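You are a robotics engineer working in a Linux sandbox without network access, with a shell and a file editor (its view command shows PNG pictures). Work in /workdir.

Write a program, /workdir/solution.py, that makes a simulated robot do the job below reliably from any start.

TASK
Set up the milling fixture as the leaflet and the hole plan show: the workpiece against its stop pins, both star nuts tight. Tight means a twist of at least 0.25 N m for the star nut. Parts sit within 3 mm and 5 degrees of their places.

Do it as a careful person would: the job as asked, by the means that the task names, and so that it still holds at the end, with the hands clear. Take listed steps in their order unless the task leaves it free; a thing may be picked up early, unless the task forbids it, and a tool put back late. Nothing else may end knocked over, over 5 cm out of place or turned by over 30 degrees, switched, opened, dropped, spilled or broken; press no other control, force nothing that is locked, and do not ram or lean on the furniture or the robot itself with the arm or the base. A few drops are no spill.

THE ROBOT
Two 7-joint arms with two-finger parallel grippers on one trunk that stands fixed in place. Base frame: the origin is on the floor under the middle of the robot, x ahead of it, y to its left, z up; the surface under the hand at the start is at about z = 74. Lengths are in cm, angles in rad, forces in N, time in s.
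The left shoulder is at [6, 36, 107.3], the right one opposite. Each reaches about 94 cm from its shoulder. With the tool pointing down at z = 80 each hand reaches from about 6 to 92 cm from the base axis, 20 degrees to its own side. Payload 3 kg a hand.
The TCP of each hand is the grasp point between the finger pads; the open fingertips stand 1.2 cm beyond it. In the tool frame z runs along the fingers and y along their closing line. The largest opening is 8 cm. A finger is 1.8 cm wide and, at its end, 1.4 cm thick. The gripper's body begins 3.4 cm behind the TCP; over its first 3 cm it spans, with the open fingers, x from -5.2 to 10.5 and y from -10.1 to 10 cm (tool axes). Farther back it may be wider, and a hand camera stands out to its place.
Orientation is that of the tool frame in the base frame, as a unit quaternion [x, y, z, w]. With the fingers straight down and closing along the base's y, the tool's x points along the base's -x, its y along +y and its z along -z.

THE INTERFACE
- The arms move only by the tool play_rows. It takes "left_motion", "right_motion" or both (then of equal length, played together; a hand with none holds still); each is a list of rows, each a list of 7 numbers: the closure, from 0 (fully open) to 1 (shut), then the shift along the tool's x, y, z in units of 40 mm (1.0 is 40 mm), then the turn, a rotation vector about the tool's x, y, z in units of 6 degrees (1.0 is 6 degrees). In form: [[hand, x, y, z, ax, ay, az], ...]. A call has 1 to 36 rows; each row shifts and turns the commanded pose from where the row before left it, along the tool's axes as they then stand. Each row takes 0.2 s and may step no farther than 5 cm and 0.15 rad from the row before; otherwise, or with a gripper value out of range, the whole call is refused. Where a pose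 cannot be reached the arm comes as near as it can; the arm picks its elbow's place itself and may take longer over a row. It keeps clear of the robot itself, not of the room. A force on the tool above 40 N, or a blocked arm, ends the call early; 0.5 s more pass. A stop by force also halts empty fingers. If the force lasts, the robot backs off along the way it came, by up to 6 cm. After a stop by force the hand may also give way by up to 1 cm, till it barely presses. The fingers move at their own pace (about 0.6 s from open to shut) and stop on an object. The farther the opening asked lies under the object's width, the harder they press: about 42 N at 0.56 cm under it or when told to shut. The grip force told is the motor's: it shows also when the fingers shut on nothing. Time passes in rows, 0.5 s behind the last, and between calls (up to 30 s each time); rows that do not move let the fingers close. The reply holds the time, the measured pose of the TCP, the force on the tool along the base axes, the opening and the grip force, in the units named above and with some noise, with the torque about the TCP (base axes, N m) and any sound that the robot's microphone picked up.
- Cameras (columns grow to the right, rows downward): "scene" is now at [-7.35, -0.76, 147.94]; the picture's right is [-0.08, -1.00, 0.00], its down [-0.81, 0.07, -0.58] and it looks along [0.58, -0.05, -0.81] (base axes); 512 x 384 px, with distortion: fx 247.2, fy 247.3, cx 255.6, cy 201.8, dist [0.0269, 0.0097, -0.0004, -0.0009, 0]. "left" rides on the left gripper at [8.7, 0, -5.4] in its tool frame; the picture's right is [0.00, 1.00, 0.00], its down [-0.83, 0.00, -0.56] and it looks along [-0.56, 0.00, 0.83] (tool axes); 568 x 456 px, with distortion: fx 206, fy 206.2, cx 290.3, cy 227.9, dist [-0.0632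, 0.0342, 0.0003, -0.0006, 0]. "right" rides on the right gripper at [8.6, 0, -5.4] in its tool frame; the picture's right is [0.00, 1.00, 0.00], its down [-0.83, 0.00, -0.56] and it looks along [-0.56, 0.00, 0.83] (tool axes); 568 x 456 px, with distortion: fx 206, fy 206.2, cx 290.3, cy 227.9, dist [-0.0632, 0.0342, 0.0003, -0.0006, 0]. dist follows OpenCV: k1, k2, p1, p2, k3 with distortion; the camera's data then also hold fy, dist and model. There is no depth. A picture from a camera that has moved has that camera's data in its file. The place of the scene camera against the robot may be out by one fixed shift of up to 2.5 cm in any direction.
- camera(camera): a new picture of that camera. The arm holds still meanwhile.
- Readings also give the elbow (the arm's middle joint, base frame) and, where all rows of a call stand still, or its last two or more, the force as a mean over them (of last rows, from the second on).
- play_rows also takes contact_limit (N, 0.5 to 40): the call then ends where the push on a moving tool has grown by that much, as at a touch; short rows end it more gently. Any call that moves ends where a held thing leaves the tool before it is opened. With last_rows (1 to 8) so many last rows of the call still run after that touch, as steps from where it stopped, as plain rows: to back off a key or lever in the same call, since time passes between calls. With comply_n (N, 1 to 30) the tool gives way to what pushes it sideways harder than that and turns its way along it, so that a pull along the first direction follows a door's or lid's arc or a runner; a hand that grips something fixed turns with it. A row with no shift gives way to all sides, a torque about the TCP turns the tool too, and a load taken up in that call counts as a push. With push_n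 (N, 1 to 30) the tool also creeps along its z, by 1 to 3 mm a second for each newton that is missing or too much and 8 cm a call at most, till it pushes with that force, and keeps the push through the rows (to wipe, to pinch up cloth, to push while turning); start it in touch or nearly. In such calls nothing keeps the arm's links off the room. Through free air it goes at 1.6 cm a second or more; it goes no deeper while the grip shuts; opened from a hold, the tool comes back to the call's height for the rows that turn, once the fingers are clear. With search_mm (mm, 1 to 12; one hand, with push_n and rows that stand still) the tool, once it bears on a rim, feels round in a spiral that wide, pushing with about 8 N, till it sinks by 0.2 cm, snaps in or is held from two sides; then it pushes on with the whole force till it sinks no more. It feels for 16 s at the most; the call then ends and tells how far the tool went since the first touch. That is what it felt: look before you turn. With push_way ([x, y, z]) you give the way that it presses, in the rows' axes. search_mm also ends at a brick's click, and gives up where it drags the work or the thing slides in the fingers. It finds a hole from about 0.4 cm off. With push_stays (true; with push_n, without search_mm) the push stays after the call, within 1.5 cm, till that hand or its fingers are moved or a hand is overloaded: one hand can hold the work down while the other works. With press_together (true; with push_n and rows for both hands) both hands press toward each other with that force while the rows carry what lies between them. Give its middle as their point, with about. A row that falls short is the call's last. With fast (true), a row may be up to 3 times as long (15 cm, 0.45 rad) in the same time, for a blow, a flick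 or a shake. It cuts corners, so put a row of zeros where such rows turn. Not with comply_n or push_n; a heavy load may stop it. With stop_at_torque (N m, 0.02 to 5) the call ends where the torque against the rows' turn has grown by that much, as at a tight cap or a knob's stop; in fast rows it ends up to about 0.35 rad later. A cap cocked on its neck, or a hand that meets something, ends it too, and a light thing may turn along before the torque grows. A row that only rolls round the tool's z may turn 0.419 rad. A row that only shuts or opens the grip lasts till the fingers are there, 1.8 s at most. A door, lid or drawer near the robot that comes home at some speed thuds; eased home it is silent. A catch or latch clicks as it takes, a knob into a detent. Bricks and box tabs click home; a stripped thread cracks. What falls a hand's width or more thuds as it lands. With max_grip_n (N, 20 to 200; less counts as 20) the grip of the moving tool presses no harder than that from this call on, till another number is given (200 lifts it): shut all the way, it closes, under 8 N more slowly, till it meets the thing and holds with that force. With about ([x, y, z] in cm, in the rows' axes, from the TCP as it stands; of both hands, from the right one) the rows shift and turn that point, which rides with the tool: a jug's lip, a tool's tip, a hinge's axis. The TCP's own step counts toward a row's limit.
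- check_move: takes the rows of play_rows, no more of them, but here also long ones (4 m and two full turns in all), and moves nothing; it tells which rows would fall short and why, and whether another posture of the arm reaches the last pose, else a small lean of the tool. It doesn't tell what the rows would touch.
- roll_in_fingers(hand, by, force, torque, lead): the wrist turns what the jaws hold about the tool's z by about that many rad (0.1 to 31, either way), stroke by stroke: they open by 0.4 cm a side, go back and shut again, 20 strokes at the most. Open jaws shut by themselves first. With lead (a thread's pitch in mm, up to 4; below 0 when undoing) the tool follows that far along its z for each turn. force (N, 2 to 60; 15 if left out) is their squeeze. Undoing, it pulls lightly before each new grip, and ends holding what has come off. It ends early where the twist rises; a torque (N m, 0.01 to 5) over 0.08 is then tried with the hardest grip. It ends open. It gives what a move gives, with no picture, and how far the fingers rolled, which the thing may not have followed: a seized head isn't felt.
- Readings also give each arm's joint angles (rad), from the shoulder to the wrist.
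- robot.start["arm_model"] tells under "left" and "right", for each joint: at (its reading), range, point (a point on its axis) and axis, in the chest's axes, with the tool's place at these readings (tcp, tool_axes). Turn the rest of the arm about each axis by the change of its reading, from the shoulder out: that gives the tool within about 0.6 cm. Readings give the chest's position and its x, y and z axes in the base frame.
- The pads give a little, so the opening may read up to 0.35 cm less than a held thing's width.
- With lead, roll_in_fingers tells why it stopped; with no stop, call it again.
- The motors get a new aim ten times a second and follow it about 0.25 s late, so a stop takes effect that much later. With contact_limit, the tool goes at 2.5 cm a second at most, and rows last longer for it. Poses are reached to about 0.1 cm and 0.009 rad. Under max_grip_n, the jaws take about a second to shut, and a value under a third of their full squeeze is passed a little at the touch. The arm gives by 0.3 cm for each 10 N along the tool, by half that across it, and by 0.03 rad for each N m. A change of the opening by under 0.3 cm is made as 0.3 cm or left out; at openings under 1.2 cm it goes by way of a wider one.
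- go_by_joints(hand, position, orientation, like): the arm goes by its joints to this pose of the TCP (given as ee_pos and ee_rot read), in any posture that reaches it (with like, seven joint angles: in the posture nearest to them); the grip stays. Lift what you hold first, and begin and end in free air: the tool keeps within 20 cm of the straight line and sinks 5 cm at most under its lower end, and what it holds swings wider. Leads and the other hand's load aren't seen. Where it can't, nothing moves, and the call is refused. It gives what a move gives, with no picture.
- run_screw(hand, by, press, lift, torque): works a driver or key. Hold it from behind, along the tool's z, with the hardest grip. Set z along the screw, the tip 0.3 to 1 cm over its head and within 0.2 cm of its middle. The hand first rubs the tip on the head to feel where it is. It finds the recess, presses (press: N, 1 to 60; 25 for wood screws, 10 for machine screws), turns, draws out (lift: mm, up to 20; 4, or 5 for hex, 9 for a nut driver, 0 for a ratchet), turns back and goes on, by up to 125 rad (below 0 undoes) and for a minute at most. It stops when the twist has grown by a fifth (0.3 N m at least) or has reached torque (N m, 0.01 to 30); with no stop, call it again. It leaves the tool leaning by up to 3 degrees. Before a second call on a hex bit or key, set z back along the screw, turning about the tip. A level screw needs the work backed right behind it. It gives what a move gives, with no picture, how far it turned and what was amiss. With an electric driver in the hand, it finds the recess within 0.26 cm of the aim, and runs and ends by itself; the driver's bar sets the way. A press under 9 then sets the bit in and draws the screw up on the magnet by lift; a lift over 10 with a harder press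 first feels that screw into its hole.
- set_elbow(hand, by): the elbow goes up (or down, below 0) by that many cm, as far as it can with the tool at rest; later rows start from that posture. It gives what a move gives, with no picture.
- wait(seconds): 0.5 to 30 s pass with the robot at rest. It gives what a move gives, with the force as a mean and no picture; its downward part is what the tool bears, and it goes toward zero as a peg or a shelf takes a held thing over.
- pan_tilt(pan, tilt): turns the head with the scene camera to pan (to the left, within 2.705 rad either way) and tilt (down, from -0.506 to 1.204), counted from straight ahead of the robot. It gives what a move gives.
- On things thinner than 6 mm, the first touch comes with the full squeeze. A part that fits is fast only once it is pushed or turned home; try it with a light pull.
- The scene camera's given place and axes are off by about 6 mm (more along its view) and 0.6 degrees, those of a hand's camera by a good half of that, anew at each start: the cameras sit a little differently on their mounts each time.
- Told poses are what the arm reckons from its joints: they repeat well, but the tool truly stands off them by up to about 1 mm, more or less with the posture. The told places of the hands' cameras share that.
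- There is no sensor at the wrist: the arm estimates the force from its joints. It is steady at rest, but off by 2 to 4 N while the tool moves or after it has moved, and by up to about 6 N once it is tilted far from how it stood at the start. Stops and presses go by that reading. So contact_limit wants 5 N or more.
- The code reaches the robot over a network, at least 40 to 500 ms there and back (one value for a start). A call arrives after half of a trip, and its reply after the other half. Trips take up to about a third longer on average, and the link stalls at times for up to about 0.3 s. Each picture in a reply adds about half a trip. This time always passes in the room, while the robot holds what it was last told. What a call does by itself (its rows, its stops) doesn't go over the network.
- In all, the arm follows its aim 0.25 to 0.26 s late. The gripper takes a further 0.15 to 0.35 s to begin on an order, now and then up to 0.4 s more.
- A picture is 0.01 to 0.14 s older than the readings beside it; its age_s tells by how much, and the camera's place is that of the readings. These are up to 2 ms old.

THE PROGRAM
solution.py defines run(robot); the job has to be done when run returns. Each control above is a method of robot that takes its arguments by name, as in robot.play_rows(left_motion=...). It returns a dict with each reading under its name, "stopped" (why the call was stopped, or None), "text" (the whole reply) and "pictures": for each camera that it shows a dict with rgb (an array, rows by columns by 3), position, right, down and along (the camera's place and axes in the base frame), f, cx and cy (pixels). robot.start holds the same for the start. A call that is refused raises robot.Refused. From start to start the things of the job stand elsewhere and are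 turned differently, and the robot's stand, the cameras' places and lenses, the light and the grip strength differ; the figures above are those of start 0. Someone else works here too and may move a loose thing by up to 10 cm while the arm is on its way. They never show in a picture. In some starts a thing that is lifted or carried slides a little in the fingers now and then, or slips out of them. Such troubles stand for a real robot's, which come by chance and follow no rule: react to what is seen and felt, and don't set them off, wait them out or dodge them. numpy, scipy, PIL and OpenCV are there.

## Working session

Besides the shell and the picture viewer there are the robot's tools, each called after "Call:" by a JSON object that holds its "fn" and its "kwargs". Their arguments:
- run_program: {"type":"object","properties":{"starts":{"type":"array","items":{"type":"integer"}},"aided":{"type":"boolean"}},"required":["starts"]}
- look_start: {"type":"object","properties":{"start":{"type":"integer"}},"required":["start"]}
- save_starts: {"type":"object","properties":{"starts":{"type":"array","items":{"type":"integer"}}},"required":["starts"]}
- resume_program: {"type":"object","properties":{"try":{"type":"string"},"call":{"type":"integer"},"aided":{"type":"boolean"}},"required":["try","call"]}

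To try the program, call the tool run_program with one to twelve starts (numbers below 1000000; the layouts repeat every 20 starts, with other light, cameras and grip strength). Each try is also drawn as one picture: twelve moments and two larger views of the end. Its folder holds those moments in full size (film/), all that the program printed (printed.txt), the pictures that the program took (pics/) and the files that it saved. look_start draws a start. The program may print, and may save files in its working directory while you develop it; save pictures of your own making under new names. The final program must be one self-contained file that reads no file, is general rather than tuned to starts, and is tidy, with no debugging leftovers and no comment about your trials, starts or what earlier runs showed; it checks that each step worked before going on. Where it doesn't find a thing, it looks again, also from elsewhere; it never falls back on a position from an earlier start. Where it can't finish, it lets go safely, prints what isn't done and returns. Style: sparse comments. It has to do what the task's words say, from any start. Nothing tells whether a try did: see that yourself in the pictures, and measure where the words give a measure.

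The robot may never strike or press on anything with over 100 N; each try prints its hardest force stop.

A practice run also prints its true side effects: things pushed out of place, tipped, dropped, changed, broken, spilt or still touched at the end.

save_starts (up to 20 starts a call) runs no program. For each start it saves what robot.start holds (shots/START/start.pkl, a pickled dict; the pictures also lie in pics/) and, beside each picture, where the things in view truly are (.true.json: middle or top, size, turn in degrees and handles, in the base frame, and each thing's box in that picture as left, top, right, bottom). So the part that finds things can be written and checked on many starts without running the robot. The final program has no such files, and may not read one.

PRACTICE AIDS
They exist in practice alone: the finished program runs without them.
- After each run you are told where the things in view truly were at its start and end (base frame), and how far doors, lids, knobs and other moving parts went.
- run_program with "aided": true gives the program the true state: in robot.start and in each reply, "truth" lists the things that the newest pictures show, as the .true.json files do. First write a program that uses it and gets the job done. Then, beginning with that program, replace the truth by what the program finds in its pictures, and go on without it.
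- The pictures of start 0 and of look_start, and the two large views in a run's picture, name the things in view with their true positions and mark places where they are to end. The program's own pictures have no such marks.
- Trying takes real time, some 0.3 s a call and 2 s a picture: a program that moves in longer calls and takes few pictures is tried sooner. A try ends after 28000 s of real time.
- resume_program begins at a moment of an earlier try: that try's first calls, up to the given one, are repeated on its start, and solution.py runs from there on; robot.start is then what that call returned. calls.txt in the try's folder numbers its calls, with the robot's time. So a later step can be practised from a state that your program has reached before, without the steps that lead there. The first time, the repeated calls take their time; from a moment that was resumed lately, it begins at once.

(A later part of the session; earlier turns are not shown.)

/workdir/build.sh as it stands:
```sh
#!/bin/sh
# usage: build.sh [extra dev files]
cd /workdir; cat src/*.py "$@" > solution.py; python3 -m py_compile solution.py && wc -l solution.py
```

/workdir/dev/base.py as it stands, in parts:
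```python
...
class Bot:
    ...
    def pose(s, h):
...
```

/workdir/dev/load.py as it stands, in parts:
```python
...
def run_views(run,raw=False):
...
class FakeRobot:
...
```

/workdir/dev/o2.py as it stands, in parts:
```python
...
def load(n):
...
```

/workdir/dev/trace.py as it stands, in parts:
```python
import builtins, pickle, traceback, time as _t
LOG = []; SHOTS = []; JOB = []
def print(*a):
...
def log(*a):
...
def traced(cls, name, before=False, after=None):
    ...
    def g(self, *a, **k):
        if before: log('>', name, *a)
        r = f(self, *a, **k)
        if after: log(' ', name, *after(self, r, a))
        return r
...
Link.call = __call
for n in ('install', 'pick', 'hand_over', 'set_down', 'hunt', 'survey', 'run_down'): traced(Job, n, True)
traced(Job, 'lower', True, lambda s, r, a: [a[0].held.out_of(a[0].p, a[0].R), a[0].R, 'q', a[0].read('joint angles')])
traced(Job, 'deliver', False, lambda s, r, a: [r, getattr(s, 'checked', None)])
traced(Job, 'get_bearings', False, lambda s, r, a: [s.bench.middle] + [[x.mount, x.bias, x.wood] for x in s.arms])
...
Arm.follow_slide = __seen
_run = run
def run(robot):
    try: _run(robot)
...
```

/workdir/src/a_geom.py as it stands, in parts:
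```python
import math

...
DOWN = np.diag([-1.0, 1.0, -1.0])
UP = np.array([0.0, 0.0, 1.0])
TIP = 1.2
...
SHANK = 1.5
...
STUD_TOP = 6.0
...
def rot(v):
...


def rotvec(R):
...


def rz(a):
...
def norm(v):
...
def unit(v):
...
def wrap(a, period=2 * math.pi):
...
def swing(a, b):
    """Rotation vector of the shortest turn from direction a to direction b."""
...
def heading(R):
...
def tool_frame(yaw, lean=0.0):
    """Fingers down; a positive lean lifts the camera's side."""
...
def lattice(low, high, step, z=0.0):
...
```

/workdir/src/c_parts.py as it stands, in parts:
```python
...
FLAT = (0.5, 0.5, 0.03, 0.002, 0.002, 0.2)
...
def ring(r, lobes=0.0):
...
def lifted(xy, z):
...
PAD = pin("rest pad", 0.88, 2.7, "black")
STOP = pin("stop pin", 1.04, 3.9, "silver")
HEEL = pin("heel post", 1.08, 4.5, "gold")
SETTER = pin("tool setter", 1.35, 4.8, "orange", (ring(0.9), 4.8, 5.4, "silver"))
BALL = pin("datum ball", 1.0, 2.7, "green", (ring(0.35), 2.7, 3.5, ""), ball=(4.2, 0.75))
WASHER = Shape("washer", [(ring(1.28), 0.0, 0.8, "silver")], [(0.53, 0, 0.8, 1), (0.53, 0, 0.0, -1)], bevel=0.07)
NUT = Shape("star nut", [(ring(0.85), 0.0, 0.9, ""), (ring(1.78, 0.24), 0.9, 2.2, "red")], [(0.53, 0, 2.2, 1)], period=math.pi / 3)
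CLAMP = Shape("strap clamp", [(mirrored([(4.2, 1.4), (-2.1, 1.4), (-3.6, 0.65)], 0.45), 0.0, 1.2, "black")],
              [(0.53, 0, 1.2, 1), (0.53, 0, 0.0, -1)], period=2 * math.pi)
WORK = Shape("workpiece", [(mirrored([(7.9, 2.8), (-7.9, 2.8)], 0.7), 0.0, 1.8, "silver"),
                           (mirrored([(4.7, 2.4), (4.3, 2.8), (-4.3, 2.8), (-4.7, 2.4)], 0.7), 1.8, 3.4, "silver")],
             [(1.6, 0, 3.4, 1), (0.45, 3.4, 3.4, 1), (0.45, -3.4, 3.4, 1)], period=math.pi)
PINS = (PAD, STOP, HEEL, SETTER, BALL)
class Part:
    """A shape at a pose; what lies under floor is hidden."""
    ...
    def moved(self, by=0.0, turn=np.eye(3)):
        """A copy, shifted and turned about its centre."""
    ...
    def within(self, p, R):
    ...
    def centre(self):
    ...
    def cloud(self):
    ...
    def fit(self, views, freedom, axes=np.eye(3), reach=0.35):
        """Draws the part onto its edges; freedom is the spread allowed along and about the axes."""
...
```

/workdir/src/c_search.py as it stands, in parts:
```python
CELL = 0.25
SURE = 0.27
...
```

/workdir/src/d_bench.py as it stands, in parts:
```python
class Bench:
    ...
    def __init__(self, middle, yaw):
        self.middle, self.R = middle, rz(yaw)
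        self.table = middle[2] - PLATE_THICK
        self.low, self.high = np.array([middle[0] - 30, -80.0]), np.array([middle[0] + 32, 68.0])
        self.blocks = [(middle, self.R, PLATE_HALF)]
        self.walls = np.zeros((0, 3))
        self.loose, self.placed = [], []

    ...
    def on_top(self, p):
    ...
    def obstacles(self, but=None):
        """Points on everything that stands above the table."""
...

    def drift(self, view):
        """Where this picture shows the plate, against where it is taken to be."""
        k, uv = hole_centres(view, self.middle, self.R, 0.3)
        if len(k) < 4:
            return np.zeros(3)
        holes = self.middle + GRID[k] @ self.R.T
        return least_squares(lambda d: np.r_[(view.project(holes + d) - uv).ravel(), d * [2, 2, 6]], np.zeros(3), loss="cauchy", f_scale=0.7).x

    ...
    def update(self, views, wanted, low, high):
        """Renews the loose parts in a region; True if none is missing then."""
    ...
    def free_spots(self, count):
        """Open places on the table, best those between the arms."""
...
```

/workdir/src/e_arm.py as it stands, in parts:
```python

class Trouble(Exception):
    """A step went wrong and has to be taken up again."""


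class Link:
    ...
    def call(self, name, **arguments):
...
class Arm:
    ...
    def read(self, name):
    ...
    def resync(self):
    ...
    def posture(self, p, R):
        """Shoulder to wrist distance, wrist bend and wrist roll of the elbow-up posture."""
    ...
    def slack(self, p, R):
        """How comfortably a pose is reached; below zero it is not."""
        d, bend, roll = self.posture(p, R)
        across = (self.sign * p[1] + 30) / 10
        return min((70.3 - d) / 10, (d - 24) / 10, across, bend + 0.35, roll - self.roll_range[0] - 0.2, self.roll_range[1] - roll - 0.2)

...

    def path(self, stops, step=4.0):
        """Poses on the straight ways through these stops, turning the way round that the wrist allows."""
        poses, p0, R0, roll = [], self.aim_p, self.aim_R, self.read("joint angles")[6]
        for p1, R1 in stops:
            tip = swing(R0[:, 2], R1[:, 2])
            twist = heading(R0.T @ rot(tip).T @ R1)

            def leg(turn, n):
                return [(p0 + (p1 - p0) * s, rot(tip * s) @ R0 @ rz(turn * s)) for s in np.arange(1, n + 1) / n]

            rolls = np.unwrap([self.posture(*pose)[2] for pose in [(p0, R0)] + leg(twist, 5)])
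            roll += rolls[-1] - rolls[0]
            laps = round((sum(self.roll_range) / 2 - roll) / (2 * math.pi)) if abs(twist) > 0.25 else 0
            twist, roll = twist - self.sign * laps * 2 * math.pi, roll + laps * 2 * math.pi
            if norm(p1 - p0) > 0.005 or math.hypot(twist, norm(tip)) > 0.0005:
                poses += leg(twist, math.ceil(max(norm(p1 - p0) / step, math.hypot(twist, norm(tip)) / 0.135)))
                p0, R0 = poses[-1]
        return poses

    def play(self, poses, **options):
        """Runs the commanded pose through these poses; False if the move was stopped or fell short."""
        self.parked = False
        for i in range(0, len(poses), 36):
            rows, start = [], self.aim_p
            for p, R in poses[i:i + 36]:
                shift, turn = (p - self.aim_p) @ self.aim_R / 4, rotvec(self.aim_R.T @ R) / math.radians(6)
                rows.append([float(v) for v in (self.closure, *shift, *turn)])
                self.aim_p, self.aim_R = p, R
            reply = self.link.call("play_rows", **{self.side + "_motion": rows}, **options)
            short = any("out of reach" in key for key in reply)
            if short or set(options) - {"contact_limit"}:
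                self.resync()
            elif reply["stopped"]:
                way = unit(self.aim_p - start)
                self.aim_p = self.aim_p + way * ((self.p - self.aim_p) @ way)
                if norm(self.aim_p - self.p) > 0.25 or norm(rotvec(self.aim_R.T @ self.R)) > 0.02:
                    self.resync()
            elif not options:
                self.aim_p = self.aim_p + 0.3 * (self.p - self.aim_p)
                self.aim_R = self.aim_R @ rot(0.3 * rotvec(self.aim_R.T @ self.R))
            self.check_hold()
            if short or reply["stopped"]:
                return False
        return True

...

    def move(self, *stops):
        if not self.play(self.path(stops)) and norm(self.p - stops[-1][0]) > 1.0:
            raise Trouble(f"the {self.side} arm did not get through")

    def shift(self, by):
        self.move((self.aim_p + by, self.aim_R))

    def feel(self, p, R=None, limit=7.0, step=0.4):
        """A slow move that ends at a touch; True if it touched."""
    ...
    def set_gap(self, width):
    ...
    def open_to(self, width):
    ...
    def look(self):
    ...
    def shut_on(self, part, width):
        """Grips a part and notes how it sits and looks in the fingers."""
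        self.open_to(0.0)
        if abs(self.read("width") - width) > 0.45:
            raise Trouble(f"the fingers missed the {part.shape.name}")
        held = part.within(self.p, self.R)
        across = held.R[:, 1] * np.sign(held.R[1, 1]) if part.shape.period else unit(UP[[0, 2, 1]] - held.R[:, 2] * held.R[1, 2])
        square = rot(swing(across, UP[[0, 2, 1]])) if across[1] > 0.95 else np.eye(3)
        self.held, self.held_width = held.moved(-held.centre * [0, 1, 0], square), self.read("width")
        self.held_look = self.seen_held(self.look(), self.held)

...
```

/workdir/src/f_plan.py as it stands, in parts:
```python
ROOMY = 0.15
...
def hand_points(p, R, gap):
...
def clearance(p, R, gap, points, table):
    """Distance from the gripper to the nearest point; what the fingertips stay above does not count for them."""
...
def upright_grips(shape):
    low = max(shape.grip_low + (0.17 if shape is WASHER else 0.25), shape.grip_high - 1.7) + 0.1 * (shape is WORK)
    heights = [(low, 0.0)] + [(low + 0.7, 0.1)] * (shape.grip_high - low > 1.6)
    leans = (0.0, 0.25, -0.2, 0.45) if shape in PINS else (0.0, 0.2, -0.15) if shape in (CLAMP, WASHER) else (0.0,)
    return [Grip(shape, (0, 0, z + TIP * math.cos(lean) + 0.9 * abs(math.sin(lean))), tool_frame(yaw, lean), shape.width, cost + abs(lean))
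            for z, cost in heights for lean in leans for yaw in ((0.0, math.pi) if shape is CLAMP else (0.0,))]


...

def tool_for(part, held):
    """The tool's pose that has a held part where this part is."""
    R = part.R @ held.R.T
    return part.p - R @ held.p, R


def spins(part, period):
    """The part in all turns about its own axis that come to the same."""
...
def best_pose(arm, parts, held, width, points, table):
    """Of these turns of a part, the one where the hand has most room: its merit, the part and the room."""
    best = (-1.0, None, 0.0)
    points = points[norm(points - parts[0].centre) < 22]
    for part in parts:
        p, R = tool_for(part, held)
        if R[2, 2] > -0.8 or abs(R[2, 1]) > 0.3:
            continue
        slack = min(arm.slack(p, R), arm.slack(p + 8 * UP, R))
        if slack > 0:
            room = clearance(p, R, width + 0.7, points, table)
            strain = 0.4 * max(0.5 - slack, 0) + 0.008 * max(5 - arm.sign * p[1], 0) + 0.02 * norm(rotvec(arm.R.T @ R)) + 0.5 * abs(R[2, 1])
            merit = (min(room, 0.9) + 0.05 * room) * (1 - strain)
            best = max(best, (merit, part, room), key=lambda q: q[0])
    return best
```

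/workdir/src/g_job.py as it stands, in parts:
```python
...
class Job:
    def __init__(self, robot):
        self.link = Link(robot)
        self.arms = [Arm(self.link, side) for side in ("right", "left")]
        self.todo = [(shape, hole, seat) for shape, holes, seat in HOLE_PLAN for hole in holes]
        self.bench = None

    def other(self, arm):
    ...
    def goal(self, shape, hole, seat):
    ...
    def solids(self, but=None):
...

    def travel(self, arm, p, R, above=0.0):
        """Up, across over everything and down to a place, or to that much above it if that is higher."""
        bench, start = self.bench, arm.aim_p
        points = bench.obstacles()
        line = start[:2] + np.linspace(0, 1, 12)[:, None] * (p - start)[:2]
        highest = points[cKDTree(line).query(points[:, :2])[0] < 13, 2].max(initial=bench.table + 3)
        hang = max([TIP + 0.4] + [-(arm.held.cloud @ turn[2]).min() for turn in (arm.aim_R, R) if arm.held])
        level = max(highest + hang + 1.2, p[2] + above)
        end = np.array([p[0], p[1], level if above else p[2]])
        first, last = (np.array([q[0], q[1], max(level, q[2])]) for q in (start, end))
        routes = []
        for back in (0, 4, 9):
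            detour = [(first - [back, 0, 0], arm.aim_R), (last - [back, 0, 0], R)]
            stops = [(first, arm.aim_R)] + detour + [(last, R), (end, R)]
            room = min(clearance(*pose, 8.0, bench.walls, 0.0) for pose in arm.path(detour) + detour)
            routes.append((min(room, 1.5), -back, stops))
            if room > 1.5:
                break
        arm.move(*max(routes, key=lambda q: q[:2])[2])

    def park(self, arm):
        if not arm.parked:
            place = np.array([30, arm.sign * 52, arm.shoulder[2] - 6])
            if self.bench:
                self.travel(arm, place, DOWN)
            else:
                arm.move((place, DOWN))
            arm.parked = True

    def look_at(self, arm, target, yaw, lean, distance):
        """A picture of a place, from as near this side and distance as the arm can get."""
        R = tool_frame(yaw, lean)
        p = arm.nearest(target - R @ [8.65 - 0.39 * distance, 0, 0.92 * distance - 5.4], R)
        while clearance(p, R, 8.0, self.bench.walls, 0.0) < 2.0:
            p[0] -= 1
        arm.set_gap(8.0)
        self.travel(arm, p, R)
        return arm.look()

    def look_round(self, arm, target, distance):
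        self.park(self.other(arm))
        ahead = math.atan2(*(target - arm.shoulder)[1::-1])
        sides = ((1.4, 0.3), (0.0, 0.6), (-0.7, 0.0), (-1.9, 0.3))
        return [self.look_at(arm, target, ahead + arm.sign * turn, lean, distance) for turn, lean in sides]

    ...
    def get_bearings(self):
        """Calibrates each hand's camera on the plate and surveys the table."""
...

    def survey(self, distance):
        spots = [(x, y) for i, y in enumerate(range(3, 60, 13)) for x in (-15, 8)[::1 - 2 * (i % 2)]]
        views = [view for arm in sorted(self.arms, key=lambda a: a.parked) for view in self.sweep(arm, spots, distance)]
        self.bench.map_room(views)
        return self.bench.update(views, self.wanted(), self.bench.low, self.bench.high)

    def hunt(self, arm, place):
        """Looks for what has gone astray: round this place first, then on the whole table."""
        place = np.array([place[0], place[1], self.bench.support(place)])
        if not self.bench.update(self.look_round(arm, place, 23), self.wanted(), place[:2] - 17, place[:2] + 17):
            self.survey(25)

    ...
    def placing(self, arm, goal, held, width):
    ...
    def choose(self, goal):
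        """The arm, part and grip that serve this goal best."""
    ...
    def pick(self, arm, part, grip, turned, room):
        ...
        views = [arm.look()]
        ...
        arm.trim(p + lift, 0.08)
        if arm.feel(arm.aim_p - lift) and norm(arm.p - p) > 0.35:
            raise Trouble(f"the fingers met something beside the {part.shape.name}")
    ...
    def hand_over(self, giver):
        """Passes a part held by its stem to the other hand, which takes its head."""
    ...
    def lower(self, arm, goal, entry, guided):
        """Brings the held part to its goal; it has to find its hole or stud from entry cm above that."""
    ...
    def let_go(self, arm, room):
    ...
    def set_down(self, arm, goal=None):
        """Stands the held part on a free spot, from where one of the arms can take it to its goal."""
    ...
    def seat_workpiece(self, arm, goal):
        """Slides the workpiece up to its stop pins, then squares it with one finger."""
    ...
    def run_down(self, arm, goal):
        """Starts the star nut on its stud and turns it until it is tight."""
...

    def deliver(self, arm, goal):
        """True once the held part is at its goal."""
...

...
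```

```bash
cd /workdir && cut -c1-330 runs/012_start14/log.txt | sed 's/  */ /g'
```

```text
l [48. 10. 86.] y0 ok=True err=0.1 0.01 d=41 q=[ 0.31 0.23 0.23 2.42 -0.11 0.51 0.63] el=[ 20. 30. 136.] []
l [27.8 37.3 86. ] y0 ok=False err=6.4 0.00 d=13 q=[-0.83 -1.43 1.57 3.03 1.55 1.43 -0.73] el=[ -9. 7. 112.] ['left hand out of reach, approached as far as the arm can:row 8 (row 8: joint 4 at its end (1 is at the shoulder); short by 2.6 cm and 0.0 rad)']
l [27.8 37.3 76. ] y0 ok=False err=11.3 0.00 d=17 q=[-0.84 -1.42 1.59 3.03 1.57 1.42 -0.74] el=[ -9. 7. 112.] ['left hand out of reach, approached as far as the arm can:row 1 (row 1: joint 4 at its end (1 is at the shoulder); short by 3.4 cm and 0.0 rad)']
l [27.8 37.3 84. ] y0 ok=False err=6.2 0.00 d=13 q=[-0.85 -1.42 1.59 3.03 1.58 1.42 -0.74] el=[ -8. 7. 112.] ['left hand out of reach, approached as far as the arm can:row 1 (row 1: joint 4 at its end (1 is at the shoulder); short by 3.0 cm and 0.0 rad)']
l [45. 0. 84.] y-1.57 ok=True err=0.0 0.01 d=44 q=[-1.06 -1.45 1.67 2.17 1.52 1.42 -1.65] el=[ -2. 4. 110.] []
l [45. 0. 80.] y-1.57 ok=True err=0.1 0.01 d=45 q=[-1.09 -1.42 1.78 2.15 1.56 1.32 -1.66] el=[ -1. 4. 110.] []

elbow up [-2. -0.48 2.79 2.26 0.38 0.46 -1.09] [17.49, 17.79, 131.78]
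l [48. 10. 86.] y0 ok=True err=0.1 0.01 d=41 q=[-1.54 -0.41 2.15 2.39 0.64 0.61 0.1 ] el=[ 12. 19. 134.] []
l [27.8 37.3 86. ] y1.5 ok=False err=6.3 0.28 d=13 q=[-0.84 -1.49 1.58 3.03 1.57 1.49 0.49] el=[ -9. 7. 110.] ['left hand out of reach, approached as far as the arm can:row 10 (row 10: joint 4 at its end (1 is at the shoulder); short by 0.7 cm and 0.035 rad)']
l [27.8 37.3 76. ] y1.5 ok=False err=11.3 0.26 d=17 q=[-0.85 -1.43 1.59 3.03 1.57 1.44 0.5 ] el=[ -8. 7. 112.] ['left hand out of reach, approached as far as the arm can:row 1 (row 1: joint 4 at its end (1 is at the shoulder); short by 3.4 cm and 0.07 rad)']
l [27.8 37.3 84. ] y1.5 ok=False err=6.1 0.25 d=13 q=[-0.86 -1.43 1.59 3.03 1.57 1.44 0.5 ] el=[ -8. 7. 112.] ['left hand out of reach, approached as far as the arm can:row 1 (row 1: joint 4 at its end (1 is at the shoulder); short by 3.0 cm and 0.122 rad)']
l [45. 0. 84.] y-1.57 ok=True err=0.1 0.01 d=44 q=[-1.06 -1.39 1.7 2.17 1.49 1.36 -1.65] el=[ -2. 5. 112.] []
l [45. 0. 80.] y-1.57 ok=True err=0.0 0.01 d=45 q=[-1.09 -1.42 1.78 2.16 1.55 1.3 -1.65] el=[ -2. 4. 111.] []

elbow up [-2. -0.47 2.79 2.26 0.36 0.45 -1.07] [17.5, 17.81, 131.91]
l [48. 10. 86.] y0 ok=True err=0.2 0.01 d=41 q=[-1.55 -0.43 2.15 2.38 0.66 0.62 0.09] el=[ 12. 19. 134.] []
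l [30.7 32.5 86. ] y-1.06 ok=False err=1.0 0.03 d=16 q=[-0.83 -1.5 1.58 3.03 1.57 1.5 -1.75] el=[ -9. 7. 109.] ['left hand out of reach, approached as far as the arm can:row 8 (row 8: joint 4 at its end (1 is at the shoulder); short by 1.0 cm and 0.035 rad)']
l [30.7 32.5 76. ] y-1.06 ok=True err=0.1 0.01 d=19 q=[-0.95 -1.37 2.01 2.97 1.98 1.3 -1.85] el=[ -6. 6. 110.] []
l [30.7 32.5 84. ] y-1.06 ok=False err=1.8 0.00 d=16 q=[-0.9 -1. 1.65 3.03 1.58 1. -1.83] el=[ -4. 10. 124.] ['left hand out of reach, approached as far as the arm can:row 2 (row 2: joint 4 at its end (1 is at the shoulder); short by 1.8 cm and 0.0 rad)']
l [45. 0. 84.] y-1.57 ok=True err=0.2 0.01 d=44 q=[-1.12 -1.11 1.83 2.18 1.29 1.12 -1.6 ] el=[ 0. 6. 120.] []
l [45. 0. 80.] y-1.57 ok=True err=0.1 0.00 d=45 q=[-1.17 -1.14 1.92 2.16 1.37 1.07 -1.63] el=[ 1. 6. 118.] []

elbow up [-1.86 -0.51 2.65 2.25 0.51 0.49 -1.18] [15.89, 16.2, 131.3]
l [48. 10. 86.] y0 ok=True err=0.1 0.01 d=41 q=[-1.46 -0.48 2.08 2.38 0.73 0.65 0.04] el=[ 11. 17. 133.] []
l [30.7 32.5 86. ] y2.08 ok=False err=1.4 0.11 d=16 q=[-0.8 -1.23 1.51 3.03 1.47 1.24 1.29] el=[ -9. 9. 118.] ['left hand out of reach, approached as far as the arm can:row 16 (row 16: joint 4 at its end (1 is at the shoulder); short by 1.5 cm and 0.105 rad)']
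l [30.7 32.5 76. ] y2.08 ok=True err=0.1 0.00 d=19 q=[-1.05 -1.18 1.99 2.95 1.92 1.1 1.22] el=[ -3. 6. 116.] []
l [30.7 32.5 84. ] y2.08 ok=False err=1.9 0.01 d=16 q=[-0.91 -0.99 1.65 3.03 1.57 0.99 1.31] el=[ -4. 10. 124.] ['left hand out of reach, approached as far as the arm can:row 3 (row 3: joint 4 at its end (1 is at the shoulder); short by 1.8 cm and 0.0 rad)']
l [45. 0. 84.] y-1.57 ok=True err=0.2 0.00 d=44 q=[-1.19 -0.9 1.93 2.2 1.13 0.94 -1.54] el=[ 3. 9. 125.] []
l [45. 0. 80.] y-1.57 ok=True err=0.1 0.00 d=45 q=[-1.26 -0.95 2.03 2.17 1.21 0.89 -1.58] el=[ 4. 7. 123.] []

elbow up [-2.04 -0.47 2.82 2.27 0.32 0.45 -1.05] [17.92, 18.33, 131.99]
l [48. 10. 86.] y0 ok=True err=0.1 0.01 d=41 q=[-1.52 -0.43 2.13 2.38 0.67 0.62 0.08] el=[ 12. 18. 134.] []
l [26.6 30.5 86. ] y-1.0 ok=False err=5.6 0.19 d=13 q=[-0.59 -0.94 1.41 3.03 1.33 0.97 -1.27] el=[-10. 15. 127.] ['left hand out of reach, approached as far as the arm can:row 7 (row 7: joint 4 at its end (1 is at the shoulder); short by 1.9 cm and 0.07 rad)']
l [26.6 30.5 76. ] y-1.0 ok=False err=9.6 0.16 d=16 q=[-0.65 -1.27 1.6 3.03 1.56 1.27 -1.38] el=[-13. 11. 116.] ['left hand out of reach, approached as far as the arm can:row 1 (row 1: joint 4 at its end (1 is at the shoulder); short by 2.0 cm and 0.035 rad)']
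l [26.6 30.5 84. ] y-1.0 ok=False err=4.7 0.15 d=13 q=[-0.65 -1.29 1.6 3.04 1.57 1.29 -1.39] el=[-13. 11. 116.] ['left hand out of reach, approached as far as the arm can:row 1 (row 1: joint 4 at its end (1 is at the shoulder); short by 2.3 cm and 0.07 rad)']
l [45. 0. 84.] y-1.57 ok=True err=0.2 0.01 d=44 q=[-1.08 -1.35 1.72 2.17 1.46 1.33 -1.64] el=[ -2. 5. 113.] []
l [45. 0. 80.] y-1.57 ok=True err=0.2 0.00 d=45 q=[-1.1 -1.37 1.8 2.15 1.53 1.27 -1.65] el=[ -1. 4. 112.] []

elbow up [-2.04 -0.47 2.82 2.26 0.33 0.45 -1.06] [18.0, 18.1, 131.79]
l [48. 10. 86.] y0 ok=True err=0.1 0.00 d=41 q=[-1.53 -0.44 2.14 2.38 0.67 0.62 0.09] el=[ 12. 18. 134.] []
l [25.8 22. 86. ] y0.5 ok=False err=1.9 0.04 d=15 q=[-0.36 -1.11 1.47 3.03 1.42 1.12 0.21] el=[-17. 18. 122.] ['left hand out of reach, approached as far as the arm can:row 7 (row 7: joint 4 at its end (1 is at the shoulder); short by 2.0 cm and 0.035 rad)']
l [25.8 22. 76. ] y0.5 ok=True err=0.1 0.00 d=19 q=[-0.62 -1.06 1.99 2.96 1.89 1. 0.08] el=[-13. 13. 120.] []
l [25.8 22. 84. ] y0.5 ok=False err=3.3 0.00 d=16 q=[-0.51 -0.74 1.69 3.03 1.56 0.73 0.16] el=[ -9. 18. 130.] ['left hand out of reach, approached as far as the arm can:row 2 (row 2: joint 4 at its end (1 is at the shoulder); short by 0.6 cm and 0.0 rad)']
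l [45. 0. 84.] y-1.57 ok=True err=0.1 0.01 d=44 q=[-1.24 -0.8 2.01 2.21 1.03 0.85 -1.5 ] el=[ 5. 10. 127.] []
l [45. 0. 80.] y-1.57 ok=True err=0.1 0.00 d=45 q=[-1.32 -0.85 2.11 2.19 1.12 0.8 -1.54] el=[ 6. 8. 125.] []

elbow up [-1.84 -0.52 2.63 2.25 0.54 0.49 -1.2 ] [15.59, 15.89, 131.19]
park [-2.67 1.37 2.16 2.83 -0.95 1.54 0.22] [-17.5, 55.89, 118.2]
r [45. 0. 86.] y0.8 ok=True err=0.1 0.00 d=44 q=[ 0.51 0.31 0.23 2.29 -0.14 0.56 0.04] el=[ 20. -26. 135.] []
r [35. 20. 86.] y0.8 ok=True err=0.0 0.01 d=54 q=[ 0.83 0.55 0.28 1.9 -0.22 0.73 0.44] el=[ 20. -17. 130.] []
r [28. 22. 86.] y0.8 ok=True err=0.1 0.00 d=53 q=[ 0.92 0.52 0.3 1.95 -0.23 0.71 0.56] el=[ 18. -17. 131.] []
r [28. 30. 86.] y0.8 ok=True err=0.1 0.00 d=61 q=[ 1. 0.72 0.29 1.6 -0.25 0.86 0.59] el=[ 18. -12. 126.] []
r [28. 38. 86.] y0.8 ok=False err=0.7 0.00 d=68 q=[ 1.1 0.96 0.27 1.15 -0.26 1.06 0.59] el=[ 18. -8. 119.] ['right hand out of reach, approached as far as the arm can:row 3 (row 3: the arm would meet the other arm; short by 0.7 cm and 0.0 rad)']
r [40. 38. 86.] y0.8 ok=False err=11.7 0.00 d=73 q=[ 1.1 0.97 0.27 1.14 -0.26 1.06 0.59] el=[ 18. -8. 119.] ['right hand out of reach, approached as far as the arm can:row 1 (row 1: the arm would meet the other arm; short by 2.7 cm and 0.0 rad)']
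r [45. 0. 86.] y0.8 ok=True err=0.1 0.01 d=44 q=[ 0.47 0.31 0.26 2.29 -0.13 0.55 0.04] el=[ 20. -26. 135.] []
```

```bash
cd /workdir
cat > dev/p2.py <<'EOF'

def run(robot):
    np.set_printoptions(precision=1,suppress=True,linewidth=200)
    J=Job(robot); out=[]
    J.get_bearings(); B=J.bench; L=J.arms[1]
    def things():
        r=robot.camera(camera='scene'); return [t for t in r.get('truth',[]) if t['name'] in ('rest pad','stop pin','heel post','tool setter','datum ball')]
    conds=[(1,1,0),(6,1,0),(1,4,0),(6,4,0),(1,1,1),(3,1,0),(4,1,1),(1,1,1),(3,2,0),(1,2,0)]
    for k,shape in enumerate((HEEL,STOP,PAD,HEEL,STOP,PAD,STOP,PAD,SETTER,BALL)):
        h,step,edge=conds[k]
        try:
            ch=J.choose(J.goal(shape,'C3',-1.5))
            if not ch or not ch[2].upright: continue
            arm=ch[0]; J.park(J.other(arm)); J.park(arm); before=things()
            J.pick(*ch)
            top,R,half=B.blocks[1]
            spot=np.array([top[0]-5.2,top[1]+3*(k-5),B.table+2]) if edge else B.free_spots(1)[0]
            p=spot+UP*h-arm.R@arm.held.p
            J.travel(arm,p+[0,3*step,0],arm.aim_R)
            arm.held=None
            rows=[[1.0,*(np.array([0,-step,0])@arm.R/4),0,0,0] for i in range(6)]
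            for r in rows[1:]: r[0]=0.5
            J.link.call('play_rows',**{arm.side+'_motion':rows}); arm.resync(); arm.closure=0; arm.shift(UP*8); J.link.call('wait',seconds=3.0); J.park(arm)
            new=[t for t in things() if all(norm(np.array(t['centre'])-u['centre'])>0.5 for u in before)]
            out.append(f"{shape.name} h{h} v{step*5} edge{edge} at {spot[:2]} -> "+str([(t['name'],np.round(np.array(t['centre'])-spot,1).tolist(),t['tilt']) for t in new]))
            for t in new: B.placed.append(Part(NUT,np.array(t['centre'])-UP,np.eye(3)))
        except Trouble as e:
            out.append(f'trouble {e}'); arm.open_to(8.0)
    open('log.txt','w').write('\n'.join(out))
EOF
./build.sh dev/p2.py
```

```text
1394 solution.py
```

Call:
{"fn": "run_program", "kwargs": {"starts": [7,12], "aided": true}}

```text
start 7: the program ran to its end; ended at 338 s after 162 calls; force stops 0; side effects: none; picture: runs/013_start7/film.png
truly, at the start (base frame, cm): rest pad middle [45.2, 23.5, 75.3], turned 8.0 degrees; rest pad middle [40.3, 5.9, 75.3], turned -11.0 degrees; rest pad middle [40.2, -3.3, 75.3], turned 15.0 degrees; stop pin middle [39.4, 25.2, 75.9], turned 123.0 degrees; stop pin middle [45.0, 13.4, 75.9], turned 174.0 degrees; stop pin middle [64.2, 10.3, 75.9], turned -105.0 degrees; heel post middle [66.4, 23.9, 76.3], turned 98.0 degrees; heel post middle [40.4, -10.8, 76.3], turned 72.0 degrees; datum ball middle [47.2, 35.1, 76.5], turned -103.0 degrees; tool setter middle [40.3, 36.4, 76.7], turned 84.0 degrees; aluminium workpiece middle [44.1, -48.7, 75.7], turned 91.0 degrees; strap clamp middle [67.7, -25.5, 74.6], turned -91.0 degrees; thick washer middle [41.9, -36.3, 74.4], turned -52.0 degrees; strap clamp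 middle [53.8, -37.3, 74.6], turned 118.0 degrees; thick washer middle [70.1, -55.8, 74.4], turned -31.0 degrees; star nut middle [55.5, -52.4, 75.1], turned 161.0 degrees
truly, at the end (base frame, cm): rest pad middle [45.2, 23.5, 75.3], turned 8.0 degrees; rest pad middle [41.0, 1.3, 75.3], turned 33.0 degrees; rest pad middle [38.2, -2.1, 75.3], turned -45.0 degrees; stop pin middle [45.6, 20.6, 75.1], turned 90.0 degrees; stop pin middle [43.9, 15.0, 75.1], turned -92.0 degrees; stop pin middle [36.8, -20.1, 75.1], turned 170.0 degrees; heel post middle [37.4, 11.0, 75.1], turned 179.0 degrees; heel post middle [38.6, -14.4, 75.1], turned 154.0 degrees; datum ball middle [64.9, 6.9, 75.0], turned -1.0 degrees; tool setter middle [37.8, 20.6, 75.4], turned 3.0 degrees; aluminium workpiece middle [44.1, -48.7, 75.7], turned 91.0 degrees; strap clamp middle [67.7, -25.5, 74.6], turned -91.0 degrees; thick washer middle [41.9, -36.3, 74.4], turned -52.0 degrees; strap clamp middle [53.8, -37.3, 74.6], turned 118.0 degrees; thick washer middle [70.1, -55.8, 74.4], turned -31.0 degrees; star nut middle [55.5, -52.4, 75.1], turned 161.0 degrees

start 12: the program ran to its end; ended at 260 s after 147 calls; force stops 0; side effects: none; picture: runs/013_start12/film.png
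truly, at the start (base frame, cm): rest pad middle [64.3, 23.4, 75.3], turned -113.0 degrees; rest pad middle [43.4, 37.7, 75.3], turned 86.0 degrees; rest pad middle [62.8, 19.3, 75.3], turned 43.0 degrees; stop pin middle [41.6, 31.0, 75.9], turned 172.0 degrees; stop pin middle [57.4, 30.1, 76.4], turned 174.0 degrees; stop pin middle [55.2, 19.8, 75.9], turned 138.0 degrees; heel post middle [41.1, 9.9, 76.3], turned -108.0 degrees; heel post middle [43.8, 42.3, 76.3], turned 123.0 degrees; datum ball middle [67.1, 44.0, 76.5], turned -159.0 degrees; tool setter middle [64.5, 37.1, 76.7], turned 25.0 degrees; aluminium workpiece middle [41.2, -37.9, 75.7], turned 83.0 degrees; strap clamp middle [40.5, -13.4, 74.6], turned 61.0 degrees; thick washer middle [66.9, -35.2, 74.4], turned -96.0 degrees; strap clamp middle [54.2, -26.7, 74.6], turned 115.0 degrees; thick washer middle [39.1, -5.3, 74.4], turned -95.0 degrees; star nut middle [53.0, -45.9, 75.1], turned 133.0 degrees
truly, at the end (base frame, cm): rest pad middle [41.7, -25.5, 75.3], turned 71.0 degrees; rest pad middle [39.9, 6.1, 74.8], turned 24.0 degrees; rest pad middle [62.8, 19.3, 75.3], turned 43.0 degrees; stop pin middle [57.4, 30.1, 76.4], turned 174.0 degrees; stop pin middle [55.2, 19.8, 75.9], turned 138.0 degrees; heel post middle [38.8, 1.7, 75.1], turned 171.0 degrees; heel post middle [39.3, 16.3, 75.1], turned 176.0 degrees; datum ball middle [67.1, 44.0, 76.5], turned -159.0 degrees; tool setter middle [58.9, -22.8, 75.4], turned -36.0 degrees; aluminium workpiece middle [41.2, -37.9, 75.7], turned 83.0 degrees; strap clamp middle [40.5, -13.4, 74.6], turned 61.0 degrees; thick washer middle [66.9, -35.2, 74.4], turned -96.0 degrees; strap clamp middle [54.2, -26.7, 74.6], turned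 115.0 degrees; thick washer middle [39.1, -5.3, 74.4], turned -95.0 degrees; star nut middle [53.0, -45.9, 75.1], turned 133.0 degrees; star nut middle [54.5, -53.2, 75.1], turned -125.0 degrees
```

```bash
cd /workdir; for f in runs/013_*; do cut -c1-230 $f/log.txt | sed 's/  */ /g'; echo; done
```

```text
heel post h1 v5 edge0 at [39.5 4. ] -> [('heel post', [-0.7, -2.2, 1.1], 90)]
trouble the stop pin is not where it was
rest pad h1 v20 edge0 at [39.5 10. ] -> [('rest pad', [0.4, -3.9, 0.8], 73)]
heel post h6 v20 edge0 at [39.5 16. ] -> [('rest pad', [23.3, 3.3, 1.3], 0), ('heel post', [-0.2, 0.3, 1.1], 90)]
trouble the stop pin is not where it was
rest pad h3 v5 edge0 at [ 43.5 -22. ] -> [('rest pad', [-1.8, -3.5, 1.3], 180), ('rest pad', [19.3, 41.3, 1.3], 0)]
trouble the stop pin is not where it was
trouble the left arm did not get through
trouble the left arm did not get through

heel post h1 v5 edge0 at [37.6 14. ] -> [('heel post', [-0.2, -3.0, 1.0], 90)]
stop pin h6 v5 edge0 at [ 37.6 -18. ] -> [('stop pin', [-0.8, -2.1, 1.0], 90)]
rest pad h1 v20 edge0 at [39.6 -2. ] -> [('rest pad', [1.4, 3.3, 1.2], 180), ('rest pad', [-1.4, -0.1, 1.2], 180), ('heel post', [-1.0, -12.4, 1.0], 90)]
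trouble the heel post is not where it was
stop pin h1 v5 edge1 at [48.3 13.9] -> [('stop pin', [-4.4, 1.1, -1.0], 90)]
trouble the rest pad is not where it was
stop pin h4 v5 edge1 at [48.3 19.9] -> [('stop pin', [-2.7, 0.7, -1.0], 90)]
trouble the rest pad is not where it was
tool setter h3 v10 edge0 at [37.6 24. ] -> [('tool setter', [0.2, -3.4, 1.3], 90)]
datum ball h1 v10 edge0 at [65.6 8. ] -> [('datum ball', [-0.7, -1.1, 0.9], 90)]
```

```bash
cd /workdir && python3 - <<'EOF'
def sub(path, old, new, count=1):
    s=open(path).read(); assert old in s, (path, old); open(path,'w').write(s.replace(old,new,count))
def between(path, a, b, new):
    s=open(path).read(); i=s.index(a); j=s.index(b,i) if b else len(s); open(path,'w').write(s[:i]+new+s[j:])
import inspect
open('dev/ed.py','w').write('''def sub(path, old, new, count=1):
    s=open(path).read(); assert old in s, (path, old); open(path,'w').write(s.replace(old,new,count))
def between(path, a, b, new):
    s=open(path).read(); i=s.index(a); j=s.index(b,i) if b else len(s); open(path,'w').write(s[:i]+new+s[j:])
A,B,C,S,D,E,F,G=['/workdir/src/'+n+'.py' for n in 'a_geom b_view c_parts c_search d_bench e_arm f_plan g_job'.split()]
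''')
exec(open('dev/ed.py').read())
sub(A,'UP = np.array([0.0, 0.0, 1.0])','SIDE, UP = np.eye(3)[1:]')
sub(E,'UP[[0, 2, 1]]','SIDE',9)
sub(E,'class Trouble','FOLDED = 22.0  # least distance from shoulder to wrist at which the elbow stays up\n\n\nclass Trouble')
sub(E,'''        across = (self.sign * p[1] + 30) / 10
        return min((70.3 - d) / 10, (d - 24) / 10,''','''        across = (self.sign * p[1] + 34) / 10
        return min((70.3 - d) / 10, (d - FOLDED) / 4,''')
between(E,'    def path(','    def play(','''    def eased(self, p, R):
        """The orientation, leaned as far as it takes to keep the wrist off the shoulder."""
        axis = unit(np.cross(UP, p - self.shoulder))
        for _ in range(6):
            lack = FOLDED - 0.1 - self.posture(p, R)[0]
            if lack < 0.02:
                break
            R = rot(axis * lack / 20) @ R
        return R

    def path(self, stops, step=4.0):
        """Poses on the straight ways through these stops, turning the way round that the wrist allows."""
        poses, p0, R0, roll = [], self.aim_p, self.aim_R, self.read("joint angles")[6]
        for p1, R1 in stops:
            tip = swing(R0[:, 2], R1[:, 2])
            twist = heading(R0.T @ rot(tip).T @ R1)

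            def leg(turn, n):
                return [(p0 + (p1 - p0) * s, rot(tip * s) @ R0 @ rz(turn * s)) for s in np.arange(1, n + 1) / n]

            rolls = np.unwrap([self.posture(*pose)[2] for pose in [(p0, R0)] + leg(twist, 5)])
            roll += rolls[-1] - rolls[0]
            laps = round((sum(self.roll_range) / 2 - roll) / (2 * math.pi)) if abs(twist) > 0.25 else 0
            twist, roll = twist - self.sign * laps * 2 * math.pi, roll + laps * 2 * math.pi
            if norm(p1 - p0) > 0.005 or math.hypot(twist, norm(tip)) > 0.0005:
                poses += leg(twist, math.ceil(max(norm(p1 - p0) / step, math.hypot(twist, norm(tip)) / 0.135)))
                p0, R0 = poses[-1]
        return [(p, self.eased(p, R)) for p, R in poses]

    def in_rows(self, poses):
        """These poses with more put between them wherever a row would be too long."""
        steps, p0, R0 = [], self.aim_p, self.aim_R
        for p1, R1 in poses:
            turn = rotvec(R0.T @ R1)
            n = max(math.ceil(max(norm(p1 - p0) / 4.5, norm(turn) / 0.14)), 1)
            steps += [(p0 + (p1 - p0) * s, R0 @ rot(turn * s)) for s in np.arange(1, n + 1) / n]
            p0, R0 = p1, R1
        return steps

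''')
sub(E,'''        self.parked = False
        for i in range(0, len(poses), 36):''','''        self.parked, poses = False, self.in_rows(poses)
        for i in range(0, len(poses), 36):''')
between(E,'    def move(','    def shift(','''    def follow(self, poses):
        if not self.play(poses) and norm(self.p - poses[-1][0]) > 1.0:
            raise Trouble(f"the {self.side} arm did not get through")

    def move(self, *stops):
        self.follow(self.path(stops))

    @property
    def twisted(self):
        return abs(self.read("joint angles")[2]) > 1.2

    def untwist(self):
        p, R = self.p, self.R
        like = [-self.sign * math.atan2(*(p - self.shoulder)[1::-1]), 0.1, 0.0, 2.4, 0.0, 0.6, self.posture(p, R)[2]]
        self.link.call("go_by_joints", hand=self.side, position=self.read("ee_pos"), orientation=self.read("ee_rot"), like=like)
        self.resync()

''')
sub(F,'arm.slack(p + 8 * UP, R)','arm.slack(p + 3 * UP, R)')
sub(F,'''    leans = (0.0, 0.25, -0.2, 0.45) if shape in PINS else (0.0, 0.2, -0.15) if shape in (CLAMP, WASHER) else (0.0,)''',
'''    leans = (0.0, 0.25, -0.2, 0.45, 0.62) if shape in PINS else (0.0, 0.2, -0.15, 0.38)''')
sub(D,'''    def drift(self, view):''','''    def skyline(self):
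        """A function that gives the height of what stands within 2 cm of each of some points."""
        def cells(P):
            return tuple(np.clip((P[:, :2] - self.low) / CELL, 0, np.array(self.top.shape) - 1).astype(int).T)

        points, heights = self.obstacles(), np.full(self.top.shape, self.table + 2.6, np.float32)
        np.maximum.at(heights, cells(points), points[:, 2])
        heights = cv2.dilate(heights, cv2.getStructuringElement(cv2.MORPH_ELLIPSE, (17, 17)))
        return lambda P: heights[cells(P)]

    def drift(self, view):''')
sub(D,'''        self.walls = np.zeros((0, 3))
''','''        self.top, self.walls = np.ones(lattice(self.low, self.high, CELL).shape[:2], bool), np.zeros((0, 3))
''')
between(G,'    def travel(','    def look_at(','''    def travel(self, arm, p, R, above=0.0):
        """Across to a place, or to at least that much above it; a load is carried low and slowly."""
        skyline, walls = self.bench.skyline(), self.bench.walls
        body = np.vstack([hand_points(np.zeros(3), np.eye(3), 8 * (1 - arm.closure))] + [arm.held.cloud for _ in [0] if arm.held])
        margin, step = (1.3, 3.0) if arm.held else (3.5, 4.0)

        def clear(q, turn):
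            points = body @ turn.T
            return (skyline(q + points) - points[:, 2]).max() + margin

        def route(back):
            first, last = (np.array([q[0], q[1], max(q[2], clear(q, turn))]) for q, turn in ((arm.aim_p, arm.aim_R), (p + UP * above, R)))
            stops = [(first - [back, 0, 0], arm.aim_R), (last - [back, 0, 0], R), (last, R)]
            poses = [(first, arm.eased(first, arm.aim_R))] + [pose for pose in arm.path([(first, arm.aim_R)] + stops, step) if norm((pose[0] - first)[:2]) > 1e-6 or norm(rotvec(pose[1].T @ arm.aim_R)) > 1e-6 and pose[0][2] >= min(first[2], last[2]) - 1e-6]
            levels = ndimage.maximum_filter1d([clear(*pose) for pose in poses], 3)
            return [(np.array([q[0], q[1], max(q[2], z)]), turn) for (q, turn), z in zip(poses, levels)]

        routes = []
        for back in (0, 4, 9):
            poses = route(back)
            routes.append((min([1.5] + [clearance(*pose, 8.0, walls, 0.0) for pose in poses[2:-2]]), -back, poses))
            if routes[-1][0] == 1.5:
                break
        poses = max(routes, key=lambda q: q[:2])[2]
        end = p + UP * (max(above, clear(p, R) - p[2]) if above else 0.0)
        if poses[0][0][2] > arm.aim_p[2] + 0.5:
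            arm.follow(arm.path(poses[:1], step))
        arm.follow(poses + [(end, arm.eased(end, R))])

    def park(self, arm):
        if not arm.parked:
            self.travel(arm, arm.shoulder + [24, 28 * arm.sign, -9], DOWN)
            if arm.twisted:
                arm.untwist()
            arm.parked = True

''')
EOF
```

```text
(no output)
```

```bash
cd /workdir && python3 - <<'EOF'
exec(open('dev/ed.py').read())
sub(E,'''    def path(self, stops, step=4.0):''','''    def path(self, stops, step=4.0, start=None):''')
sub(E,'''[], self.aim_p, self.aim_R, self.read("joint angles")[6]''','''[], self.aim_p if start is None else start, self.aim_R, self.read("joint angles")[6]''')
between(G,'    def travel(','    def look_at(','''    def travel(self, arm, p, R, above=0.0):
        """Across to a place, or to at least that much above it; a load is carried low and slowly."""
        skyline, body = self.bench.skyline(), hand_points(np.zeros(3), np.eye(3), 8 * (1 - arm.closure))
        body, margin, step = (np.vstack([body, arm.held.cloud]), 1.3, 3.0) if arm.held else (body, 3.5, 4.0)

        def raised(q, turn):
            points = q + body @ turn.T
            return q + UP * max((skyline(points) - points[:, 2]).max() + margin, 0)

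        def route(back):
            stops = [(first - [back, 0, 0], arm.aim_R), (last - [back, 0, 0], R), (last, R)]
            poses = [(first, arm.eased(first, arm.aim_R))] + arm.path(stops, step, first)
            levels = ndimage.maximum_filter1d([raised(*pose)[2] for pose in poses], 3)
            return [(np.array([q[0], q[1], z]), turn) for (q, turn), z in zip(poses, levels)]

        def room(poses):
            return min([1.5] + [clearance(*pose, 8.0, self.bench.walls, 0.0) for pose in poses[1:-1]])

        first, last = raised(arm.aim_p, arm.aim_R), raised(p + UP * above, R)
        poses = max(map(route, (0, 4, 9)), key=room)
        if poses[0][0][2] > arm.aim_p[2] + 0.5:
            arm.follow(arm.path(poses[:1], step))
        end = last if above else p
        arm.follow(poses[1:] + [(end, arm.eased(end, R))])

    def park(self, arm):
        if not arm.parked:
            place = arm.shoulder + [24, 28 * arm.sign, -9]
            if self.bench:
                self.travel(arm, place, DOWN)
            else:
                arm.move((place, DOWN))
            if arm.twisted:
                arm.untwist()
            arm.parked = True

    def take_turn(self, arm):
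        """Clears the way for this arm."""
        self.park(self.other(arm))
        if arm.twisted:
            self.park(arm)

''')
sub(G,'''        self.park(self.other(arm))
        ahead =''','''        self.take_turn(arm)
        ahead =''')
sub(G,'''        self.park(self.other(arm))
        middle = self''','''        self.take_turn(arm)
        middle = self''')
sub(G,'''        self.park(self.other(arm))
        arm.set_gap(8.0)''','''        self.take_turn(arm)
        arm.set_gap(8.0)''')
sub(G,'arm.feel(arm.aim_p - lift) and','arm.feel(arm.aim_p - lift, R) and')
sub(F,'''def tool_for(''','''def presses(part):
    """Poses of the part in the frame of a shut hand whose fingertips rest on it."""
    top = np.array([*part.centre[:2], part.cloud[:, 2].max()])
    return [part.within(top + rz(yaw) @ [aside, 0, TIP * math.cos(lean) + 0.9 * abs(math.sin(lean))], tool_frame(yaw, lean))
            for yaw in np.arange(0, 2 * math.pi, math.pi / 8) for lean, aside in ((0.0, 0.0), (0.0, 0.5), (0.4, 0.8), (-0.25, -0.8))]


def tool_for(''')
between(G,'    def deliver(','def run(','''    def at_goal(self, part, goal):
        turn = wrap(heading(goal.R.T @ part.R), goal.shape.period) if goal.shape in (WORK, CLAMP) else 0.0
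        return part.score > SURE and norm(part.centre - goal.centre) < 0.28 and part.tilt < 0.07 and abs(turn) < 0.07

    def deliver(self, arm, goal):
        merit, turned, room = self.placing(arm, goal, arm.held, arm.held_width)
        if merit < 0.5 * ROOMY:
            self.set_down(arm, goal)
            return
        if goal.shape is WORK:
            self.seat_workpiece(arm, turned)
        elif goal.shape is NUT:
            self.run_down(arm, turned)
        else:
            self.lower(arm, turned, SHANK if goal.shape in PINS else self.bench.middle[2] + STUD_TOP - goal.p[2], True)
            self.let_go(arm, room)
        arm.open_to(8.0)
        view = arm.look()
        drift = self.bench.drift(view)
        guesses = spins(goal.moved(drift), 0.0)[:4] if goal.shape is NUT else [goal.moved(drift)]
        seen = max((guess.fit([view], FLAT) for guess in guesses), key=lambda q: q.score)
        seen.p -= drift
        if not self.at_goal(seen, goal):
            raise Trouble(f"the {goal.shape.name} is not seen in its place")
        self.bench.loose.append(seen)

    def drag(self, part):
        """Presses on a part that no grip can reach and draws it into the open."""
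        bench, points, options = self.bench, self.solids(part), []
        for arm in self.arms:
            options += [(best_pose(arm, [part], held, -0.7, points, bench.table)[0], arm, held) for held in presses(part)]
        merit, arm, held = max(options, key=lambda q: q[0])
        if merit < 0:
            raise Trouble(f"the {part.shape.name} is out of reach")
        p, R = tool_for(part, held)
        tree = cKDTree(points[points[:, 2] > part.cloud[:, 2].min() + 0.3][:, :2])

        def worth(way):
            gaps = [tree.query((part.cloud + s * way)[:, :2])[0].min() for s in (0.2, 0.4, 0.7, 1.0)]
            room = min(min(clearance(p + s * way, R, 0.0, points, bench.table), arm.slack(p + s * way, R)) for s in (0.5, 1.0))
            inland = all(bench.on_top(part.centre + way + 5 * q) for q in lifted(ring(1.0), 0.0))
            return min(gaps[-1], 6) + 5 * min(*gaps, 0.5) + 10 * min(room, 0.4) + 3 * inland - 0.1 * norm(way) - 0.1 * way[0]

        way = max((length * q for length in (3, 6, 9) for q in lifted(ring(1.0), 0.0)), key=worth)
        self.take_turn(arm)
        arm.set_gap(0.0)
        self.travel(arm, p, R, above=2.0)
        if arm.feel(p - 0.6 * UP, R):
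            arm.play(arm.path([(arm.aim_p + way, R)], 0.5), push_n=6.0, push_way=(-arm.R[2]).tolist())
        arm.shift(UP * 4)
        self.hunt(arm, part.centre + way)

    def recover(self, arm, goal):
        place = arm.p
        if arm.held:
            self.set_down(arm, goal)
        else:
            arm.open_to(min(max(arm.read("width") + 1.0, 3.0), 8.0))
            self.hunt(arm, place)

    def attempt(self, goal):
        """One step towards this goal: a look, a drag, or a part taken up and put down."""
        choice, parts = self.choose(goal), [q for q in self.bench.loose if q.shape is goal.shape]
        if choice:
            self.pick(*choice)
            self.deliver(choice[0] if choice[2].upright else self.hand_over(choice[0]), goal)
        elif parts:
            self.drag(max(parts, key=lambda q: q.score))
        else:
            self.survey(np.random.default_rng(len(self.bench.loose) + int(self.link.last["time"])).uniform(20, 28))

    def install(self, goal):
        upset = False
        for _ in range(14):
            done = [part for part in self.bench.loose if part.shape is goal.shape and self.at_goal(part, goal)]
            if done:
                self.bench.loose.remove(done[0])
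                self.bench.placed.append(done[0])
                return
            try:
                if upset:
                    self.recover(max(self.arms, key=lambda a: (a.held is not None, not a.parked)), goal)
                else:
                    self.attempt(goal)
                upset = False
            except Trouble as trouble:
                print(f"{trouble}; trying again")
                upset = True
        raise Trouble(f"the {goal.shape.name} could not be put in")

    def work(self):
        self.get_bearings()
        while self.todo:
            self.install(self.goal(*self.todo[0]))
            self.todo.pop(0)


''')
sub(G,'''self.survey(np.random.default_rng(len(self.bench.loose) + int(self.link.last["time"])).uniform(20, 28))''','self.survey()')
sub(G,'''    def survey(self, distance):
''','''    def survey(self):
        distance = next(self.distances)
''')
sub(G,'self.survey(25)','self.survey()')
sub(G,'''        self.bench = None
''','''        self.bench, self.distances = None, itertools.cycle((25, 21, 28))
''')
sub(A,'import math','import itertools\nimport math')
T='dev/trace.py'
sub(T,"traced(Job, 'deliver', False, lambda s, r, a: [r, getattr(s, 'checked', None)])","""traced(Job, 'at_goal', False, lambda s, r, a: [r, a[0], a[0].centre - a[1].centre] if norm(a[0].centre - a[1].centre) < 3 else [])
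traced(Job, 'park', False, lambda s, r, a: [a[0], a[0].read('joint angles')] if a[0].read('joint angles') != PARK.get(a[0]) and not PARK.update({a[0]: a[0].read('joint angles')}) and abs(a[0].read('joint angles')[2]) > 0.7 else [])
traced(Arm, 'untwist', True)""")
sub(T,"LOG = [];","PARK = {}; LOG = [];")
sub(T,"if after: log(' ', name, *after(self, r, a))","x = after(self, r, a) if after else None\n        if x: log(' ', name, *x)")
sub(T,"'survey', 'run_down')","'survey', 'run_down', 'drag')")
sub(T,"_run = run\n","""_survey = Job.survey; NS = [0]
def __survey(self):
    NS[0] += 1
    if NS[0] > 3: raise SystemError('too many surveys')
    return _survey(self)
Job.survey = __survey
_run = run
""")
EOF
./build.sh dev/trace.py
```

```text
1553 solution.py
```

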